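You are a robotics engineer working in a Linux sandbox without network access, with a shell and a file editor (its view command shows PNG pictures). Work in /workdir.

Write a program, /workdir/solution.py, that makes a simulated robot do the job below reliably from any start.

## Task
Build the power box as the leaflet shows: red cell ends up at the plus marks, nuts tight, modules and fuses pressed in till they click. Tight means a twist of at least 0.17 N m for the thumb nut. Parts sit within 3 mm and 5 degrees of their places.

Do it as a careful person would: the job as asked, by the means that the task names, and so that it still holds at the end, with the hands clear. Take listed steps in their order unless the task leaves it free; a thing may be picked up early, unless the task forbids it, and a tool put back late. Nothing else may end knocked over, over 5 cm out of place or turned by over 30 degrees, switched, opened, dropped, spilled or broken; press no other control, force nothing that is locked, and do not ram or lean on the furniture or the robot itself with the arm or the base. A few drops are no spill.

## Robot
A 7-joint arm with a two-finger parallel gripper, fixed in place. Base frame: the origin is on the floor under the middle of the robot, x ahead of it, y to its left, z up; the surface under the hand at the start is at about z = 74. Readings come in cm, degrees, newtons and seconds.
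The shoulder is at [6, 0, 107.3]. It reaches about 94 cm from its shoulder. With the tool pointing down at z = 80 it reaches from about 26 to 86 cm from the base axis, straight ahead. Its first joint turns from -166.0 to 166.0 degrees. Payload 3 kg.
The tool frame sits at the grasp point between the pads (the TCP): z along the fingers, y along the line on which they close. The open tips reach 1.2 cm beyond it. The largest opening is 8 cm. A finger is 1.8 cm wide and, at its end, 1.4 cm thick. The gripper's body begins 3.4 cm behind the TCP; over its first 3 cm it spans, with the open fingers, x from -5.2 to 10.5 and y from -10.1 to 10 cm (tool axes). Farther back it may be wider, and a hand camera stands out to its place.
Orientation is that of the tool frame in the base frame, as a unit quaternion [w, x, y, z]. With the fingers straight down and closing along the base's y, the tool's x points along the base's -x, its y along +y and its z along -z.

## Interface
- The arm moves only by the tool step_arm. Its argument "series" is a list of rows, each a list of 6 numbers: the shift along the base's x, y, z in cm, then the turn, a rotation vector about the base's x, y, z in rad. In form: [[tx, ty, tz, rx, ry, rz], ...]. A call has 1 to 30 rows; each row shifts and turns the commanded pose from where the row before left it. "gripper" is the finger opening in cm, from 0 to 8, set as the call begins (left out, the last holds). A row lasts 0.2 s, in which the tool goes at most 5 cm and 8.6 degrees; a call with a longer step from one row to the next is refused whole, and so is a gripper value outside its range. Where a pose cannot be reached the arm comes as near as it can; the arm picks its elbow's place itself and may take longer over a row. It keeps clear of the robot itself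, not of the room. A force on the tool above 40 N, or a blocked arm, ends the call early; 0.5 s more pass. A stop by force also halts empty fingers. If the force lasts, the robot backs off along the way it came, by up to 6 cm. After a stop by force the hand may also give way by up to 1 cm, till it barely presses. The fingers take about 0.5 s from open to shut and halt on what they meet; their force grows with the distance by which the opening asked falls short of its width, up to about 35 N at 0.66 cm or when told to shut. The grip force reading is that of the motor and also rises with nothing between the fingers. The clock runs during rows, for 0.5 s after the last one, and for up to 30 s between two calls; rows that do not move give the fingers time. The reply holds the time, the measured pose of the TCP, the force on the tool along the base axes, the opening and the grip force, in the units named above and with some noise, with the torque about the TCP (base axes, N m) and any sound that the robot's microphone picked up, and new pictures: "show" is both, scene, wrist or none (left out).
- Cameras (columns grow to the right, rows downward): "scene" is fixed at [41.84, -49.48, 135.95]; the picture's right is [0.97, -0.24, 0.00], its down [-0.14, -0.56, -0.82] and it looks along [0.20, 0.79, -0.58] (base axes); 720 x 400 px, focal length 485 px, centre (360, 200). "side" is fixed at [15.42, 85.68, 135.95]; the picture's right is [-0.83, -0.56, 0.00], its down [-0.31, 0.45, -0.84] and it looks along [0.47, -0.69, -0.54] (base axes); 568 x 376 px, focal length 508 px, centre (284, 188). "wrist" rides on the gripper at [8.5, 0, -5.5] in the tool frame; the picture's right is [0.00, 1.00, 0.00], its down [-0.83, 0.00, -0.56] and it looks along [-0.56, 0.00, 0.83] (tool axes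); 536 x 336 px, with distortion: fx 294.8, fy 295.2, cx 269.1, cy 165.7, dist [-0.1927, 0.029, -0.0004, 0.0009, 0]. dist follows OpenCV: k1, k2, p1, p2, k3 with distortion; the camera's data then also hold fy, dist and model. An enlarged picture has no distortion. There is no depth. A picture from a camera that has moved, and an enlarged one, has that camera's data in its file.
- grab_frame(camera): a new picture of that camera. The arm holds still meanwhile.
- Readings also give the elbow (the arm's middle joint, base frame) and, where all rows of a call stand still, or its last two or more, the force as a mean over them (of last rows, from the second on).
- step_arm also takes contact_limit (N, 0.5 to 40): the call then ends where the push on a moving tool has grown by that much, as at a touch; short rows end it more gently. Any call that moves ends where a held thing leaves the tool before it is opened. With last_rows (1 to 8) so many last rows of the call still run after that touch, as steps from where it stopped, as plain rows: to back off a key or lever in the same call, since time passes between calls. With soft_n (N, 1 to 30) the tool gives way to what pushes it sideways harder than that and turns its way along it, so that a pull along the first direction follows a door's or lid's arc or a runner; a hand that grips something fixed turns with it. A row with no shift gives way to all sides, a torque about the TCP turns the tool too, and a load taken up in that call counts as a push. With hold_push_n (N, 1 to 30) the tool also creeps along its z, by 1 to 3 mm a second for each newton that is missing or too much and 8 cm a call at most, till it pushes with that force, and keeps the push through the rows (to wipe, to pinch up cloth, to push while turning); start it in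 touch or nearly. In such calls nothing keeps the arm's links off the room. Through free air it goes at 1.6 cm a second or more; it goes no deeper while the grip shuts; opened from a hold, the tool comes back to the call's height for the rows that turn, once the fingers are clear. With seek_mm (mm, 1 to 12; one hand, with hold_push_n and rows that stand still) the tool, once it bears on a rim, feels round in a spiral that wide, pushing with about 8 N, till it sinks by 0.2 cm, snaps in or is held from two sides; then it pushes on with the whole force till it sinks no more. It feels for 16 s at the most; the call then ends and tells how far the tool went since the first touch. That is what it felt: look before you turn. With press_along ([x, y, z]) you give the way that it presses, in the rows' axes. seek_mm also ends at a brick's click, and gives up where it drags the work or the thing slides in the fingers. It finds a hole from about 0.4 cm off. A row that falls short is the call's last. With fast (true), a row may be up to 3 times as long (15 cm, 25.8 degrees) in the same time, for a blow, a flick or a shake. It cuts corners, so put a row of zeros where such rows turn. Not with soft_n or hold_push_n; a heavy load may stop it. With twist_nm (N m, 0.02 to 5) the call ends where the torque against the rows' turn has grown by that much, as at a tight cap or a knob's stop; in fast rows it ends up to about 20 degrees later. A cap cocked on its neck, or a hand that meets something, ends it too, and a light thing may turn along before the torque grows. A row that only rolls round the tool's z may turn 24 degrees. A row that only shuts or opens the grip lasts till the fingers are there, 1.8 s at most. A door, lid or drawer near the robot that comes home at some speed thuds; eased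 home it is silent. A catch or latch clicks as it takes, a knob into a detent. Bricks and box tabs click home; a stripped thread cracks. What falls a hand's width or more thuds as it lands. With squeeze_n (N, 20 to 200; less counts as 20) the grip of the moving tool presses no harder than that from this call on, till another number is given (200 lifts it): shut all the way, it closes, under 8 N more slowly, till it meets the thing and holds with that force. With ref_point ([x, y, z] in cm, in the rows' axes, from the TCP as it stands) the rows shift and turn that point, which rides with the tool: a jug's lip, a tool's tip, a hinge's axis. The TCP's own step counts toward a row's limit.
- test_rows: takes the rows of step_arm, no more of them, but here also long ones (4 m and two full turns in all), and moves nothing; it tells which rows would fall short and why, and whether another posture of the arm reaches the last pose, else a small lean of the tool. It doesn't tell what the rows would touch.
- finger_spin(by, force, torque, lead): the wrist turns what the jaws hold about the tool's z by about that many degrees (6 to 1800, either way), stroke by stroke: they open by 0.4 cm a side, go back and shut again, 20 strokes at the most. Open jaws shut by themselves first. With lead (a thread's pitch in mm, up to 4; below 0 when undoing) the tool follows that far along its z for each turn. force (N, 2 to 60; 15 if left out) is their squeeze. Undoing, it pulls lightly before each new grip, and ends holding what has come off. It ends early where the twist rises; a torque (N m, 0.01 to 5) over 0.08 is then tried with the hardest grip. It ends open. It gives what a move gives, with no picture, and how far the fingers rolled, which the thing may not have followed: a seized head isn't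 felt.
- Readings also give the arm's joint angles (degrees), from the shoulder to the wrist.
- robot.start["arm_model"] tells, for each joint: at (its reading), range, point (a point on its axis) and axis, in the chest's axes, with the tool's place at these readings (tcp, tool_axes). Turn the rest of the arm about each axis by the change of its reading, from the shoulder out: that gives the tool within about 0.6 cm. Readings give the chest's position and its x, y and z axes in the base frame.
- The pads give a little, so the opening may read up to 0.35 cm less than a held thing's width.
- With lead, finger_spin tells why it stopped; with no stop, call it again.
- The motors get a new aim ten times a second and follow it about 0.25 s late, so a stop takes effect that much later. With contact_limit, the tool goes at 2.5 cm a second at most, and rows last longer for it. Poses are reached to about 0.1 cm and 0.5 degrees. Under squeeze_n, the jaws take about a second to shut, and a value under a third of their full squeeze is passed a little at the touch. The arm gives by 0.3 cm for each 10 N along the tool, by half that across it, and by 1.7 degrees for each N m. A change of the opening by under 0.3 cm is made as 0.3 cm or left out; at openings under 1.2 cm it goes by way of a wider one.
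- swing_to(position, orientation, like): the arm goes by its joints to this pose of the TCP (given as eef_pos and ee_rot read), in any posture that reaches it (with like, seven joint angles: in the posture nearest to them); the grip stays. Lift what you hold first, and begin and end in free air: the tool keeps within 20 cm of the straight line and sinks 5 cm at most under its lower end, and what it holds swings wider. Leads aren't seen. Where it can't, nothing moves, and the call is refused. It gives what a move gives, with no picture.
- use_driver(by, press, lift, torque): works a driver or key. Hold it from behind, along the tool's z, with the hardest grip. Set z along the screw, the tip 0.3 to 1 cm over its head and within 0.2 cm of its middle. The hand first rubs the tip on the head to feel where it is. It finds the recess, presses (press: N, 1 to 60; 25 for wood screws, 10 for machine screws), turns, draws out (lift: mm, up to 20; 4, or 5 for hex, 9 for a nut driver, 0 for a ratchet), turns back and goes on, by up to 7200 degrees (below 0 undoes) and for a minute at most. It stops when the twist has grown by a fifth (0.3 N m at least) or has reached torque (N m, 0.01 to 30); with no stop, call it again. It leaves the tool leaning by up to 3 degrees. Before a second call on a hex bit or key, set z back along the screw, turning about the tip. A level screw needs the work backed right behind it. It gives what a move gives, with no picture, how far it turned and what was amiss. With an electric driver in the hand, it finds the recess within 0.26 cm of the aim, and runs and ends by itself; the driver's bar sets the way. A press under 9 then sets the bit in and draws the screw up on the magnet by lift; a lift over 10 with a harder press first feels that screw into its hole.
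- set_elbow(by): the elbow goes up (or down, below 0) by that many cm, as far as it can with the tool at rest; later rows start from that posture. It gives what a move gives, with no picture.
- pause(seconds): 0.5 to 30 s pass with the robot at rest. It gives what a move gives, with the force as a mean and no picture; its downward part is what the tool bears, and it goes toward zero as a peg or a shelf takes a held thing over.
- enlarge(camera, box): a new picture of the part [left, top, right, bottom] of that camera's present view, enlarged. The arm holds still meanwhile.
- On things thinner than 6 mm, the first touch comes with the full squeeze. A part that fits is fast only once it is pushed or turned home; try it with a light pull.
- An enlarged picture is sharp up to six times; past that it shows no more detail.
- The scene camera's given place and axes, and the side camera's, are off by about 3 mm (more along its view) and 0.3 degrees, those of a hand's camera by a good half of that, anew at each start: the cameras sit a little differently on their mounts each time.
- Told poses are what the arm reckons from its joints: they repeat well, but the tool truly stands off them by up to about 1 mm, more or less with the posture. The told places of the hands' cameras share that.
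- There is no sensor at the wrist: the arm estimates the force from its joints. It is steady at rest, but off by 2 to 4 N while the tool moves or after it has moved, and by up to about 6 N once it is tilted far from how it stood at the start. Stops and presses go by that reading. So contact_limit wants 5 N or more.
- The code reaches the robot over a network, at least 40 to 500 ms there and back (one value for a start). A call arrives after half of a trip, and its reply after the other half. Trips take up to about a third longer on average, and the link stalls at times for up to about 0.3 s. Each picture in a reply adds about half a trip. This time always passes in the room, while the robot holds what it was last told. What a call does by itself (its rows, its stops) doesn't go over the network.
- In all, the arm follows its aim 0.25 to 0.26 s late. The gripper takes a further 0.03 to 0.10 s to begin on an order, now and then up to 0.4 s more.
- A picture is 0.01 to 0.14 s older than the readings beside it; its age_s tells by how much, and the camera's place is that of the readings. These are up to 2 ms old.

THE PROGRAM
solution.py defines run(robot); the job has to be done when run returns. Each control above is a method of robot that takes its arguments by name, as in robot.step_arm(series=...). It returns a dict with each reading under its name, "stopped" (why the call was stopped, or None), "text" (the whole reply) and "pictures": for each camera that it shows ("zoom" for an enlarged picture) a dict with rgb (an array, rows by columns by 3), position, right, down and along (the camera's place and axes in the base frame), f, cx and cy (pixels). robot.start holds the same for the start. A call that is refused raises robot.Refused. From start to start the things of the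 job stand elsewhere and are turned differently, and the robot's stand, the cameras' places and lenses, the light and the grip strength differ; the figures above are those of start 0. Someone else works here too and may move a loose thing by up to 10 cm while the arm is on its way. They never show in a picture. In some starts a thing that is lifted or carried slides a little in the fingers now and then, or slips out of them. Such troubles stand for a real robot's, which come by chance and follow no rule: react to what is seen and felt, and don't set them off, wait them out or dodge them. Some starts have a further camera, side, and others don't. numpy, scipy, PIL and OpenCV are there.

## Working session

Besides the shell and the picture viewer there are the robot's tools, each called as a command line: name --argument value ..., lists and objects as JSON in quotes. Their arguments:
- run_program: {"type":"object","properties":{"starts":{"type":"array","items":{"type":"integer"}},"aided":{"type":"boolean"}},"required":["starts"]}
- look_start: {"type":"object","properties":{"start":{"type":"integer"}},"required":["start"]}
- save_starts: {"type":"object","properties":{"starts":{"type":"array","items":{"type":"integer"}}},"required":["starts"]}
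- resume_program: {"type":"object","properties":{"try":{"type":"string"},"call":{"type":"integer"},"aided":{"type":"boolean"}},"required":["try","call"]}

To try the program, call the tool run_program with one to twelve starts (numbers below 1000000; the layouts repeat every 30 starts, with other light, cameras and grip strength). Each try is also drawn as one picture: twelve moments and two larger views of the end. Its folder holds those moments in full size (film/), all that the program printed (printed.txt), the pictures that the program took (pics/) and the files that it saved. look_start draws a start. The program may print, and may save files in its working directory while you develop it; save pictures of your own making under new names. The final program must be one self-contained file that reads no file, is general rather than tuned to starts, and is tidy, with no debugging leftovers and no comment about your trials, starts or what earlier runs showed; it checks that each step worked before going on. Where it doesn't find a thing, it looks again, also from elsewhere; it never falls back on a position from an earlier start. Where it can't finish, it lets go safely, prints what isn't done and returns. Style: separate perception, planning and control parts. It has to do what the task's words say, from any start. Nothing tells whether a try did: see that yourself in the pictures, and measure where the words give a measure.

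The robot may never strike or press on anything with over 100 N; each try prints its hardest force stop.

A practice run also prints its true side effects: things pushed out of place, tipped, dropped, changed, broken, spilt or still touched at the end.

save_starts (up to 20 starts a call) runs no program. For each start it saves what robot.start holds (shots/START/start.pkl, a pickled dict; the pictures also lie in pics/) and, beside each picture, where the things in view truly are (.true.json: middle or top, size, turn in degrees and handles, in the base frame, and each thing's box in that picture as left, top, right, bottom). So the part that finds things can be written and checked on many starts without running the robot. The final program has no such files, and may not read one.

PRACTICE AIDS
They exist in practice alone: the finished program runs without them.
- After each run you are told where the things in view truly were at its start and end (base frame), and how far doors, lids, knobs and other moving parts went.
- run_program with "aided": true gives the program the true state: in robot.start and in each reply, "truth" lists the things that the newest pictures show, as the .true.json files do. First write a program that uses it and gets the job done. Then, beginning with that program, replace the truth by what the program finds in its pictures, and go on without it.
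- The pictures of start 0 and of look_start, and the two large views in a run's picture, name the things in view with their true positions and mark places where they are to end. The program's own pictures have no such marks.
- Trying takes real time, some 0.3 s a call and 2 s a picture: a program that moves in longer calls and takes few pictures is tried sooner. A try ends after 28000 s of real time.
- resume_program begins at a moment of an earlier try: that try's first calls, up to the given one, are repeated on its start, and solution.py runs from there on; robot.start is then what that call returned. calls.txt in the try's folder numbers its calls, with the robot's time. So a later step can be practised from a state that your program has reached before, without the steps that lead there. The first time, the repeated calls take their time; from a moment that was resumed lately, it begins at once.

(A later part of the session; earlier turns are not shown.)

```bash
cd /workdir && cat src/80_*.py src/90_*.py
```

```text
# ======================================================================================
# Control: handling the parts
# ======================================================================================

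NUT_TORQUE = 0.35                # N m; twice what counts as tight
SURELY_TIGHT = 0.25              # N m; tight, with room for the error of the reading
LIGHT_SQUEEZE = 15               # N
FIRM_SQUEEZE = 60                # N; more than the gripper has
MOST_PUSH = 34.0                 # N


class Hand:
    """Picks parts up, sets them down, and fits them into the case."""

    def __init__(self, arm, planner, scene, lookout):
        self.arm, self.planner, self.scene, self.lookout = arm, planner, scene, lookout
        self.width, self.rest, self.missed = 0.0, None, {}

    def wrongly_missed(self, part):
        """Whether a thing has been found again just where a close view missed it; glare can spoil such a view."""
        return np.linalg.norm(self.missed.pop(part.kind, np.inf) - part.middle) < 0.5

    def approach(self, part, tool, joints, gap):
        """Hovers over a part and checks its pose; returns the tool's pose corrected to it."""
        planned, middle = part.pose, part.middle
        self.lookout.travel(self.planner.hover(tool, gap, Room(self.scene, part)), joints, gap)
        if self.wrongly_missed(part):
            return tool
        self.scene.update(self.arm.picture_of(part.surroundings(1.7)))
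        goal = part.pose @ inverse(planned) @ tool
        far, wide = apart(tool, goal)
        if part not in self.scene.parts or far > 0.7 or wide > 10.0:
            self.missed[part.kind] = middle
            raise Trouble(f"the {part.kind.name} is not where it was")
        return goal

    def pick(self, part, transfer):
        arm, scene, grasp = self.arm, self.scene, transfer.grasp
        goal = self.approach(part, grasp.tool, transfer.joints, grasp.opening)
        if not (arm.lower(raised(goal, 2.5), 1.0, 10, 0.5) and arm.lower(goal, 0.5, 8, 0.25)):
            raise Trouble(f"the fingers met something beside the {part.kind.name}")
        arm.grip(0.0)
        if not -0.5 < arm.gap - grasp.width < 0.2:
            arm.grip(grasp.opening)
            scene.forget(part)
            raise Trouble(f"the fingers did not close on the {part.kind.name} as they should")
        self.width, self.rest = arm.gap, part.kind.resting(part.pose)
        scene.held, scene.hold = part, grasp.hold @ shift(*difference(goal, arm.tool)[:3] @ goal[:3, :3] * (1, 0, 1))

    def check_grip(self):
        """Keeps the held part's pose up to date, or gives the part up for lost."""
        scene, part = self.scene, self.scene.held
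        if "left the tool" in self.arm.text or self.arm.gap < self.width - 0.45:
            scene.forget(part)
            scene.vanished.append(np.r_[self.arm.tool[:2, 3], scene.table + 2.0])
            scene.held = None
            raise Trouble(f"the {part.kind.name} slipped out of the fingers")
        scene.track(self.arm.tool)

    def carry(self, path):
        level = max(p[2, 3] for p in path)
        across = max(i for i, p in enumerate(path) if p[2, 3] > level - 0.01) + 1
        done = self.arm.follow(path[:across])
        self.check_grip()
        if done and level > path[-1][2, 3] + 0.05:
            self.arm.lower(path[-1], 1.0, 12, 0.4)
            self.check_grip()
        if apart(self.arm.tool, path[-1])[0] > 0.8:
            raise Trouble(f"the {self.scene.held.kind.name} was stopped on its way")

    def measure_hold(self, also=()):
        """Sees how the part sits in the fingers. Returns the picture, which holds the other points too;
        or None if the part has slid too far to be sure of it."""
        scene, part = self.scene, self.scene.held
        view = self.arm.picture_of(np.vstack([part.surroundings(1.25), *also]))
        where, support = held_pose(view, part.kind, part.pose, self.arm.tool, scene.bodies(view, part))
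        if support < 0.35:
            return None
        part.pose, scene.hold = where, inverse(where) @ self.arm.tool
        return view

    def release(self, gently=False):
        """Opens the fingers. Easing the squeeze first keeps a light part from springing away."""
        gap = self.arm.gap
        if gently and gap > 1.2:
            self.arm.grip(gap + 0.1)
        self.arm.grip(gap + 0.8)
        self.scene.held = None

    def set_down(self, target):
        """Sets the held part on the table. One that may be left leaning has to be found again."""
        arm, part = self.arm, self.scene.held
        sure = self.measure_hold() is not None
        goal = shift(*apply(target, part.kind.middle) - part.middle) @ arm.tool
        goal = raised(goal, table_lift(goal, self.scene.table - 0.1))
        if sure:
            arm.move(raised(goal, 0.9))
        touched = arm.lower(raised(goal, -0.7), 0.12, 5, 1.1)
        self.check_grip()
        if sure and not touched:
            raise Trouble(f"the {part.kind.name} met something above the table")
        self.release(gently=True)
        part.pose, part.sharpness = target, 0.0
        if not sure or all(abs(target[2, 2] - rest[2, 2]) > 0.01 for rest in part.kind.rests):
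            self.scene.forget(part)
        arm.move(raised(arm.tool, 3.0), 1.0)

    def put_aside(self, strategy, first):
        """Looks round with the part in the hand, and sets it down on a free spot as it lay before."""
        arm, scene = self.arm, self.scene
        self.check_grip()
        scene.case.sharpness = 0.0
        self.lookout.look_at(scene.case.middle, 38.0, first)
        self.check_grip()
        if not scene.of(CASE):
            self.lookout.find_case()
        grasp = Grasp(arm.tool, scene.hold, self.width, self.width, joints=arm.joints)
        transfer = strategy.to_free_spot(grasp, self.rest)
        self.carry(transfer.path)
        self.set_down(transfer.target)

    def let_go(self):
        """Lowers the held part onto whatever is under it and opens the fingers."""
        self.arm.lower(raised(self.arm.tool, self.scene.table - self.arm.tool[2, 3]), 0.5, 6, 0.3)
        self.scene.forget(self.scene.held)
        self.release()

    def drag(self, part, drag):
        """Slides a part over the table under the shut finger tips."""
        arm = self.arm
        goal = self.approach(part, drag.tool, drag.joints, 0.0)
        arm.lower(raised(goal, 0.7), 1.0, 8, 0.3)
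        arm.lower(raised(goal, -0.4), 0.12, 5, 0.75)
        if abs(arm.tool[2, 3] - goal[2, 3]) > 0.35:
            raise Trouble(f"the finger tips did not find the top of the {part.kind.name}")
        arm.move(shift(*drag.step) @ arm.tool, 0.5, hold_push_n=6, press_along=[0, 0, -1])
        part.pose, part.sharpness = shift(*drag.step) @ part.pose, 0.0
        arm.move(raised(arm.tool, 3.0), 1.0)

    def pull_case(self, drag):
        """Takes the case by a post and slides it over the table."""
        arm, scene = self.arm, self.scene
        if not arm.lower(self.approach(scene.case, drag.tool, drag.joints, 3.0), 1.0, 8, 0.3):
            raise Trouble("the fingers met something beside the post")
        arm.grip(0.0)
        start = arm.tool
        if 0.3 < arm.gap < 0.9:
            arm.move(shift(*drag.step) @ start, 0.3)
        arm.grip(3.0)
        scene.place_case(shift(*0.85 * difference(start, arm.tool)[:2]) @ scene.case.pose)
        scene.case.sharpness = 0.0
        self.lookout.look_at(scene.case.middle, 36.0)

    def ease_in(self, goal, seat):
        """Lowers the held part into its seat, feeling for the way in where it catches."""
        arm, slack = self.arm, 0.3
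        limit, beyond = (5, 0.45) if seat.kind is NUT else (10, 0.15)
        over = raised(goal, arm.tool[2, 3] - goal[2, 3] - 0.1)
        arm.follow(between(over, raised(goal, -beyond), 0.25, 7.0), contact_limit=limit)
        for feel in (False, True, False, True):
            self.check_grip()
            if arm.tool[2, 3] < goal[2, 3] + slack:
                break
            if feel:
                arm.steps([STILL] * 3, hold_push_n=8, seek_mm=4, press_along=[0, 0, -1])
            else:
                arm.move(raised(arm.tool, goal[2, 3] - beyond - arm.tool[2, 3]), 0.25, contact_limit=limit + 2)
        self.check_grip()
        off, deepest = difference(goal, arm.tool), 0.35 + seat.proud * (seat.kind is CELL)
        return -deepest < off[2] < slack and np.linalg.norm(off[:2]) < 0.65

    def insert(self, seat, local):
        """Brings the held part from above its seat to a pose in the case's frame."""
        arm, scene = self.arm, self.scene
        for _ in range(2):
            view = self.measure_hold([scene.deck_round(local, 4.0)])
            if view is None:
                raise Trouble(f"{seat.name} has slid in the fingers")
            if not (scene.refit_case(view) or self.wrongly_missed(scene.case)):
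                self.missed[CASE] = scene.case.middle
                raise Trouble("the case is not where it was")
            goal = scene.case.pose @ local @ scene.hold
            if self.ease_in(goal, seat):
                return
            arm.move(raised(arm.tool, goal[2, 3] + seat.rise - arm.tool[2, 3]), 0.5)
            self.check_grip()
        raise Trouble(f"{seat.name} does not go in")

    def inspect(self, part, seat, place):
        """How far a part stands proud of its place in the case's frame, and how far it is turned."""
        arm, scene = self.arm, self.scene
        arm.move(raised(arm.tool, max(0.0, part.middle[2] + 6.5 - arm.tool[2, 3])))
        heights = [0.0, *np.arange(seat.proud or 0.7, seat.proud + seat.rise - 1.1, 0.7)]
        for side in (None, 1, 2):
            if side:
                self.lookout.face(part.middle, 20.0, side, part)
            view = arm.picture_of(np.vstack([part.surroundings(1.4), scene.deck_round(place, 3.0)]))
            scene.refit_case(view)
            where, support = seated_pose(view, part.kind, scene.case.pose @ place, heights, scene.bodies(view, part))
            if support > (0.6 if side else 0.4):
                scene.build_in(part, inverse(scene.case.pose) @ where)
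                error = difference(scene.case.pose @ place, where)
                return error[2], abs(np.degrees(error[5]))
        scene.forget(part)
        raise Trouble(f"{seat.name} is not in its place")

    def press(self, part, place, most):
        """Presses a part down with the shut finger tips; returns how far it then stands proud."""
        arm, kind = self.arm, part.kind
        top = apply(self.scene.case.pose @ place, kind.corners)
        top = np.r_[(top.min(0) + top.max(0))[:2] / 2, top[:, 2].max()]
        touch = self.planner.touch(top, Room(self.scene, part))
        if touch is None:
            raise Trouble(f"the hand cannot press on the {kind.name}")
        self.lookout.travel(raised(touch.tool, 2.2), touch.joints, 0.0)
        idle, clicks = arm.force, arm.clicks
        arm.move(raised(touch.tool, -0.4), 0.15, contact_limit=6)
        for _ in range(24):
            push, proud = arm.force - idle, arm.tool[2, 3] - touch.tool[2, 3]
            enough = 12.0 if arm.clicks > clicks else min(most, 28.0)
            if push[2] > most or proud < -0.5 or proud < 0.15 and push[2] > enough:
                break
            arm.steps([np.r_[0.008 * push[:2], -0.22, 0, 0, 0]])
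        proud = arm.tool[2, 3] - touch.tool[2, 3]
        arm.move(raised(arm.tool, 4.5))
        return proud

    def screw_down(self, part, seat, place, holding):
        """Runs a nut down its post and tightens it with a firm grip; takes a new hold where that is needed."""
        arm = self.arm
        facing, joints = aimed(yaw_of(arm.tool))[:3, :3], arm.joints
        if holding:
            arm.start_thread()
            arm.spin(LIGHT_SQUEEZE, NUT_TORQUE)
        for _ in range(4):
            twist = arm.spin(FIRM_SQUEEZE, NUT_TORQUE) if holding else 0.0
            if self.inspect(part, seat, place)[0] < 0.35 and twist >= SURELY_TIGHT:
                return
            hold = pose(apply(part.pose, NUT_HEIGHT * Z / 2), facing) @ shift(z=-0.6)
            self.lookout.travel(raised(hold, 3.0), joints, 4.2)
            holding = arm.lower(hold, 0.5, 8, 0.25)
        raise DeadEnd(f"{seat.name} does not get tight on its post")

    def push_home(self, part, seat, place):
        """Makes sure that a part which has been let go is home, and presses it there if need be."""
        proud, turned = (seat.proud, 0.0) if part.kind in FUSES else self.inspect(part, seat, place)
        if turned > 3.5:
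            raise Trouble(f"{seat.name} is turned by {turned:.0f} degrees")
        if part.kind in [USB, LAMP] + FUSES:
            if not any(abs(self.press(part, place, MOST_PUSH)) < 0.25 for _ in range(2)):
                raise Trouble(f"{seat.name} does not click home")
        elif proud > 0.3 and abs(self.press(part, place, 15.0)) > 0.3:
            raise Trouble(f"{seat.name} does not go down")

    def deliver(self, seat, transfer, local):
        """Takes the held part into its seat and says whether it is still held; if not, it may have dropped in."""
        scene, part = self.scene, self.scene.held
        try:
            self.carry(transfer.path)
            self.insert(seat, local)
        except Trouble as trouble:
            if scene.held or np.linalg.norm(difference(self.arm.tool, transfer.path[-1])[:2]) > 1.0:
                raise
            print("setback:", trouble)
            scene.parts.append(part)
            return False
        return True

    def fit(self, part, seat, transfer):
        """Picks a part up, fits it into its seat, and makes sure that it is home."""
        scene = self.scene
        local = inverse(scene.case.pose) @ transfer.target
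        place = raised(local, -seat.proud)
        self.pick(part, transfer)
        holding = self.deliver(seat, transfer, local)
        scene.held = None
        scene.build_in(part, place)
        try:
            if part.kind is NUT:
                self.screw_down(part, seat, place, holding)
            else:
                self.release()
                self.push_home(part, seat, place)
        except Trouble:
            part.seat = None
            raise
        scene.build_in(part, place)


# ======================================================================================
# The job
# ======================================================================================

TABLE_HEIGHT = 74.0              # roughly; the calibration refines it
COMPUTING_ERRORS = (ValueError, IndexError, QhullError, cv2.error)   # from a picture that gives too little to work on


class Job:
    """Works through the leaflet's steps; after a setback it looks again and goes on."""

    def __init__(self, robot):
        self.troubles = (Trouble, robot.Refused) + COMPUTING_ERRORS
        self.arm, self.scene = Arm(robot), Scene(TABLE_HEIGHT)
        self.planner = Planner(self.arm.kinematics)
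        self.strategy, self.lookout = Strategy(self.planner, self.scene), Lookout(self.arm, self.planner, self.scene)
        self.hand = Hand(self.arm, self.planner, self.scene, self.lookout)
        self.steps = build_steps(WELLS)

    def choose(self, seats, setbacks):
        """A loose part and an empty seat for it: the easiest pair, or another one after a setback."""
        pairs = [(part, seat) for seat in seats for part in self.scene.loose(seat.kind)]
        if not pairs:
            raise Trouble("a part is nowhere to be seen")

        def effort(pair):
            part, seat = pair
            return quarter_turns(part.pose, seat.rest), np.linalg.norm(part.middle - self.scene.case.middle)

        pairs = sorted([pair for pair in pairs if effort(pair)[0] < 2] or pairs, key=effort)
        return pairs[setbacks // 2 % len(pairs)]

    def make_move(self, seats, setbacks):
        """Moves one part: into its seat, or a step nearer to it."""
        self.planner.variety = min(0.7 * (setbacks // 2), 3.0)
        self.lookout.search([seat.kind for seat in seats])
        part, seat = self.choose(seats, setbacks)
        part = self.lookout.examine(part, setbacks)
        if part is None or not self.scene.of(CASE):
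            raise Trouble(f"{seat.name} is not where it was")
        part, move, home = self.strategy.next_move(part, seat)
        if home:
            self.hand.fit(part, seat, move)
            seats.remove(seat)
            print("in place:", seat.name)
        elif part is self.scene.case:
            self.hand.pull_case(move)
        elif isinstance(move, Drag):
            self.hand.drag(part, move)
        else:
            self.hand.pick(part, move)
            self.hand.carry(move.path)
            self.hand.set_down(move.target)

    def recover(self):
        """Empties the hand and takes it up."""
        for attempt in range(6):
            try:
                if self.scene.held and attempt < 4:
                    self.hand.put_aside(self.strategy, attempt)
                elif self.scene.held:
                    self.hand.let_go()
                elif self.arm.gripping:
                    self.hand.release()
                return self.lookout.rise()
            except self.troubles as trouble:
                print("setback:", trouble)

    def prepare(self):
        """Finds the case, calibrates the camera on it and reads its marks."""
        for attempt in range(4):
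            try:
                self.lookout.find_case(attempt)
                self.steps = build_steps(self.lookout.calibrate(attempt))
                return
            except self.troubles as trouble:
                print("setback:", trouble)
                self.recover()
        raise Trouble("gave up on the case")

    def take_step(self, seats):
        """Fills the seats of one step of the leaflet."""
        setbacks = 0
        for _ in range(10 + 12 * len(seats)):
            if not seats:
                break
            empty = len(seats)
            try:
                self.make_move(seats, setbacks)
            except self.troubles as trouble:
                print("setback:", trouble)
                setbacks += 1
                self.recover()
            setbacks *= len(seats) == empty
        if seats:
            raise Trouble("gave up on " + seats[0].name)

    def build(self):
        self.prepare()
        for seats in self.steps:
            self.take_step(seats)


def run(robot):
    job = Job(robot)
    try:
        job.build()
    except Exception as trouble:     # whatever it is, the hand still has to let go safely
        print("stopping:", trouble)
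    job.recover()
    left = [seat.name for seats in job.steps for seat in seats]
    print("not done: " + ", ".join(left) if left else "the power box is built")
```

```bash
cd /workdir && cat dev/x_log.py && ls runs/053_start1339 | head -30 && wc -l runs/053_start1339/log.txt && sed -n '/^20[0-9] /p;/^21[0-2] /p' runs/053_start1339/calls.txt | cut -c1-260
```

```text
# ---- dev only: logging against the truth ----
import pickle, time, os, traceback, builtins
KN={'power box case':CASE,'battery cell':CELL,'copper link':LINK,'clamp plate':PLATE,'thumb nut':NUT,'usb module':USB,'lamp module':LAMP,'fuse holder':HOLDER,**{f.name:f for f in FUSES}}
class D: truth=[]; pics=[]; job=None; calls=0; t0=time.time(); last={}; time=0
def f2(v,n=2): return np.round(np.array(v,float),n).tolist()
LOG=[]
def say(*a):
    with open('log.txt','a') as fh: builtins.print(f'[{D.calls} {D.time:.0f}s]',*a,file=fh)
def print(*a):
    say(*a)
    if not str(a[0]).startswith('in place'): builtins.print(*a)
def spy(name):
    f=globals()[name]
    def g(*a,**k):
        r=f(*a,**k); LOG.append((name,r,a)); return r
    globals()[name]=g
for _n in ('fit','calibrate','held_pose','seated_pose','settled'): spy(_n)
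def last(name): return [l[1] for l in LOG if l[0]==name][-1]
def true_of(kind,mid):
    T=[t for t in D.truth if KN.get(t['name']) is kind]
    return min(T,key=lambda t:np.linalg.norm(t['centre']-mid)) if T else None
def err(kind,where,axes=np.eye(3)):
    mid=apply(where,kind.middle); t=true_of(kind,mid)
    if not t: return ''
    dy=wrapped(t['yaw']-heading(where[:3,0])) if kind.period and abs(where[2,2])>.9 else 0
    if kind.period==180: dy=wrapped(2*dy)/2
    return f"true-est {f2((t['centre']-mid)@axes)} tilt {t['tilt']}/{angle_between(where[:3,2],Z):.0f} dyaw {dy:.0f}"
def wrap(cls,name,before=None,after=None):
    f=getattr(cls,name)
    def g(self,*a,**k):
        LOG.clear()
        if before: before(self,*a,**k)
        r=f(self,*a,**k)
        if after: after(self,r,*a,**k)
        return r
    setattr(cls,name,g)
def snap(view,tag,parts=None):
    sc=D.job.scene; im=np.clip(view.rgb*1.3,0,255).astype(np.uint8)
    for part in parts or sc.parts:
        p=expected_edges(view,part.kind.solids,part.pose,sc.bodies(view,part),6.0)[0]
        for q in view.project(apply(part.pose,p)): cv2.circle(im,tuple((q*16).round().astype(int)),8,(255,0,255),-1,cv2.LINE_AA,4)
    cv2.imwrite(f'v{D.calls:04d}_{tag}.jpg',im[:,:,::-1],[1,88])
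def a_update(sc,r,view,doubted=None):
    pickle.dump(dict(pic=D.pics[-1],before=D.bstate,doubted=D.before.index(doubted) if doubted else None,held=D.before.index(sc.held) if sc.held else None),open(f'upd{D.calls:04d}.pkl','wb'))
    new=[p for p in sc.parts if p not in D.before]; gone=[p for p in D.before if p not in sc.parts]
    if (new or gone) and not (doubted and len(new)==len(gone)==1 and apart(new[0].pose,gone[0].pose)[0]<.3 and new[0].kind is gone[0].kind):
        say(' scene +',[(p.kind.name,f2(p.middle,0)) for p in new],'-',[(p.kind.name,f2(p.middle,0)) for p in gone]); snap(view,'scene')
        for n,r,a in LOG:
            if n=='settled' and any(a[1] is p.kind for p in gone): say('      ',a[1].name,f2(r[0][:3,3],1),round(r[0][2,2]),'sup',round(r[1],2))
    D.view=view
wrap(Scene,'update',lambda sc,*a,**k:(setattr(D,'before',list(sc.parts)),setattr(D,'bstate',dict(parts=[(p.kind.name,p.pose,p.seat,p.sharpness) for p in sc.parts],table=sc.table,foot=[],gain=D.job.arm.gain,mount=D.job.arm.mounting))),a_update)
wrap(Lookout,'calibrate',None,lambda s,r,*a:say('calibrated',r,'table',round(s.scene.table,2),f2(difference(np.eye(4),s.arm.mounting)*(1,1,1,57,57,57)),'sup',f2(last('calibrate')[2]),err(CASE,s.scene.case.pose)))
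def a_next(s,r,part,seat):
    q,m,home=r
    if isinstance(m,Drag): say('PLAN drag',q.kind.name,f2(q.middle,1),f2(m.step,1),'pitch',round(pitch_of(m.tool)))
    else: say('PLAN',q.kind.name,f2(q.middle,1),'HOME' if home else f'stage {f2(m.target[:2,3],0)}',f'yaw {yaw_of(m.grasp.tool):.0f}>{yaw_of(m.path[-1]):.0f} pitch {pitch_of(m.grasp.tool):.0f}>{pitch_of(m.path[-1]):.0f} w {m.grasp.width} open {m.grasp.opening} level {max(p[2,3] for p in m.path)-74:.0f}',err(q.kind,q.pose))
wrap(Strategy,'next_move',None,a_next)
wrap(Hand,'approach',None,lambda s,r,part,tool,*a:say(' hover corr',f2(apart(r,tool)),[round(r[1],2) for n,r,a in LOG if n=='settled' and a[1] is part.kind],err(part.kind,part.pose)))
wrap(Hand,'pick',None,lambda s,r,*a:say(' gap',s.arm.gap,f2(s.arm.force,1)))
def a_hold(s,view,*a):
    ax=s.arm.tool[:3,:3]; say(' hold: nominal',err(s.scene.held.kind,D.exp,ax))
    final=last('held_pose'); first=([l[1] for l in LOG if l[0]=='fit']+[final])[0]
    for tag,(w,sup) in [('tight',first)]+[('slid',final)]*(final is not first):
        d=difference(D.exp,w); say('   ',tag,f2((apply(w,s.scene.held.kind.middle)-apply(D.exp,s.scene.held.kind.middle))@ax),f2(np.degrees(d[3:]@ax),1),'sup',round(sup,2),err(s.scene.held.kind,w,ax))
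    view=view or View(D.pics[-1][0],s.arm.gap,s.arm.gain,s.arm.mounting)
    snap(view,'hold',[s.scene.held,s.scene.case]); pickle.dump((D.pics[-1],D.exp,s.scene.held.kind.name,s.arm.tool,s.arm.gain,s.arm.mounting,[(p.kind.name,p.pose) for p in s.scene.parts if p is not s.scene.held]),open(f'hold{D.calls:04d}.pkl','wb'))
wrap(Hand,'measure_hold',lambda s,*a:setattr(D,'exp',s.scene.held.pose),a_hold)
wrap(Scene,'refit_case',lambda s,v:setattr(D,'c0',s.case.pose),lambda s,r,v:(say('   case',f2(difference(D.c0,last('fit')[0])[[0,1,5]]*(1,1,57)),'sup',round(last('fit')[1],2),err(CASE,s.case.pose)),setattr(D,'view',v)))
wrap(Hand,'ease_in',lambda s,*a:setattr(D,'c1',D.calls),lambda s,r,goal,seat:say(' ease_in',r,'calls',D.calls-D.c1,f2(difference(goal,s.arm.tool)[:3]),f2(s.arm.force,1)))
wrap(Hand,'inspect',None,lambda s,r,part,*a:(say(' inspect',f2(r),'sup',round(last('seated_pose')[1],2),err(part.kind,part.pose)),snap(D.view,'seated',[part,s.scene.case])))
wrap(Hand,'release',lambda s,**k:say(' release: tool-goal',f2(difference(D.target@s.scene.hold,s.arm.tool)*(1,1,1,57,57,57)),f2(s.arm.force,1)) if D.target is not None else None)
D.target=None
wrap(Hand,'set_down',lambda s,t:setattr(D,'target',t),lambda s,r,t:setattr(D,'target',None))
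wrap(Hand,'press',lambda s,*a:setattr(D,'k',s.arm.clicks),lambda s,r,*a:say(' press',round(r,2),'clicks',s.arm.clicks-D.k))
wrap(Arm,'spin',None,lambda s,r,*a:say(' spin',r,[l for l in s.text.splitlines() if l.startswith(('fingers r','stopped','heard'))],f2(s.tool[:3,3]),f2(s.force,1)))
wrap(Arm,'start_thread',lambda s:setattr(D,'t1',s.tool),lambda s,r:say(' thread',f2(difference(D.t1,s.tool)*(1,1,1,57,57,57)),f2(s.force,1),s.stopped))
def b_move(job,seats,setbacks):
    sc=job.scene
    pickle.dump(dict(parts=[(p.kind.name,p.pose,p.seat,p.sharpness) for p in sc.parts],table=sc.table,foot=sc.footprints,van=sc.vanished,gain=job.arm.gain,mount=job.arm.mounting,
        left=[[(s.name,s.place) for s in st] for st in job.steps],plus=D.plus,calls=D.calls),open(f'state{D.calls:04d}.pkl','wb'))
wrap(Job,'make_move',b_move)
_bs=build_steps
def build_steps(p): D.plus=p; return _bs(p)
_init=Job.__init__
def init(self,robot): D.job=self; _init(self,robot)
Job.__init__=init
_run=run
def instrument(robot):
    for name in ('step_arm','swing_to','enlarge','finger_spin','pause','set_elbow'):
        def g(_f=getattr(robot,name),_n=name,**kw):
            D.calls+=1; r=_f(**kw); D.time=r.get('time',D.time)
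            if _n=='enlarge':
                D.truth=r.get('truth') or []; D.pics=[(r['pictures']['zoom'],D.job.arm.gap,D.truth)]
            else:
                for l in r['text'].splitlines():
                    if l.startswith(('heard','fingers r')) or l.startswith('stopped') and 'as much as was asked' not in l: say('   !',l[:150])
            return r
        setattr(robot,name,g)
def run(robot):
    instrument(robot); t=time.process_time()
    if RESUME:
        st=pickle.load(open(RESUME,'rb')); s0=pickle.load(open('/workdir/shots/0/start.pkl','rb'))
        s0.update({k:v for k,v in robot.start.items() if k!='pictures'}); robot.start=s0; D.calls=st['calls']
        def build(job):
            sc=job.scene; sc.table,sc.footprints,sc.vanished=st['table'],st['foot'],st['van']; job.arm.gain,job.arm.mounting=st['gain'],st['mount']
            for n,w,seat,sh in st['parts']:
                p=sc.case if n=='case' else Part([k for k in KINDS if k.name==n][0],w); p.pose,p.seat,p.sharpness=w,seat,sh; sc.parts.append(p)
            job.steps=[[s for s in a if any(n==s.name and np.allclose(w,s.place) for n,w in b)] for a,b in zip(build_steps(st['plus']),st['left'])]
            if 'experiment' in globals(): return experiment(job)
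            for seats in job.steps: job.take_step(seats)
        Job.build=build
    def loud(f):
        def g(*a):
            try: return f(*a)
            except (Trouble,DeadEnd,robot.Refused): raise
            except Exception: print(traceback.format_exc()); raise
        return g
    Job.make_move=loud(Job.make_move); Job.build=loud(Job.build); Hand.put_aside=loud(Hand.put_aside)
    try: _run(robot)
    except Exception: print(traceback.format_exc())
    say('END real',round(time.time()-D.t0),'cpu',round(time.process_time()-t))
RESUME=None
calls.txt
film
film.png
hold0034.pkl
hold0050.pkl
hold0066.pkl
hold0082.pkl
hold0101.pkl
hold0116.pkl
hold0133.pkl
hold0148.pkl
hold0165.pkl
hold0190.pkl
hold0206.pkl
hold0236.pkl
hold0308.pkl
hold0340.pkl
hold0347.pkl
hold0376.pkl
hold0383.pkl
hold0400.pkl
hold0407.pkl
hold0424.pkl
hold0431.pkl
hold0454.pkl
hold0461.pkl
hold0484.pkl
hold0491.pkl
hold0521.pkl
hold0528.pkl
556 runs/053_start1339/log.txt
200 424.7 s step_arm
201 424.9 s enlarge
202 427.3 s step_arm
203 429.0 s step_arm
204 430.5 s step_arm
205 433.8 s step_arm
206 434.1 s enlarge
207 436.5 s step_arm
208 439.0 s step_arm
209 457.6 s finger_spin
210 459.8 s finger_spin
211 461.0 s step_arm
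212 461.2 s enlarge
```

```bash
cd /workdir && cat runs/053_start1339/printed.txt | cut -c1-200 | head -60; cat dev/brief.sh
```

```text
setback: a thumb nut is not in its place
setback: the thumb nut is not where it was
setback: a thumb nut is not where it was
setback: a thumb nut is not where it was
setback: a thumb nut is not where it was
setback: a thumb nut is not where it was
setback: a thumb nut is not where it was
setback: the thumb nut is not where it was
setback: a thumb nut is not where it was
setback: a thumb nut has slid in the fingers
setback: a thumb nut is not where it was
setback: a thumb nut has slid in the fingers
setback: a thumb nut has slid in the fingers
setback: a thumb nut has slid in the fingers
setback: a thumb nut is not where it was
setback: a thumb nut has slid in the fingers
setback: a thumb nut is not where it was
setback: a thumb nut has slid in the fingers
setback: a thumb nut is not where it was
setback: the thumb nut is not where it was
setback: a thumb nut has slid in the fingers
setback: the thumb nut is not where it was
setback: a thumb nut is not in its place
setback: a thumb nut is not where it was
the power box is built
#!/bin/bash
# brief.sh run: the unusual lines of a run's log
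awk '/setback|stopping|not done|Traceback|Error|END|calibrated|PLAN drag|! stopped|thud|crack|ease_in False|spin True/ || (/scene \+/ && !/\- \[\]/) || /ease_in True calls [3-9]/ {print substr($0,1,190)}' /workdir/runs/$1/log.txt
```

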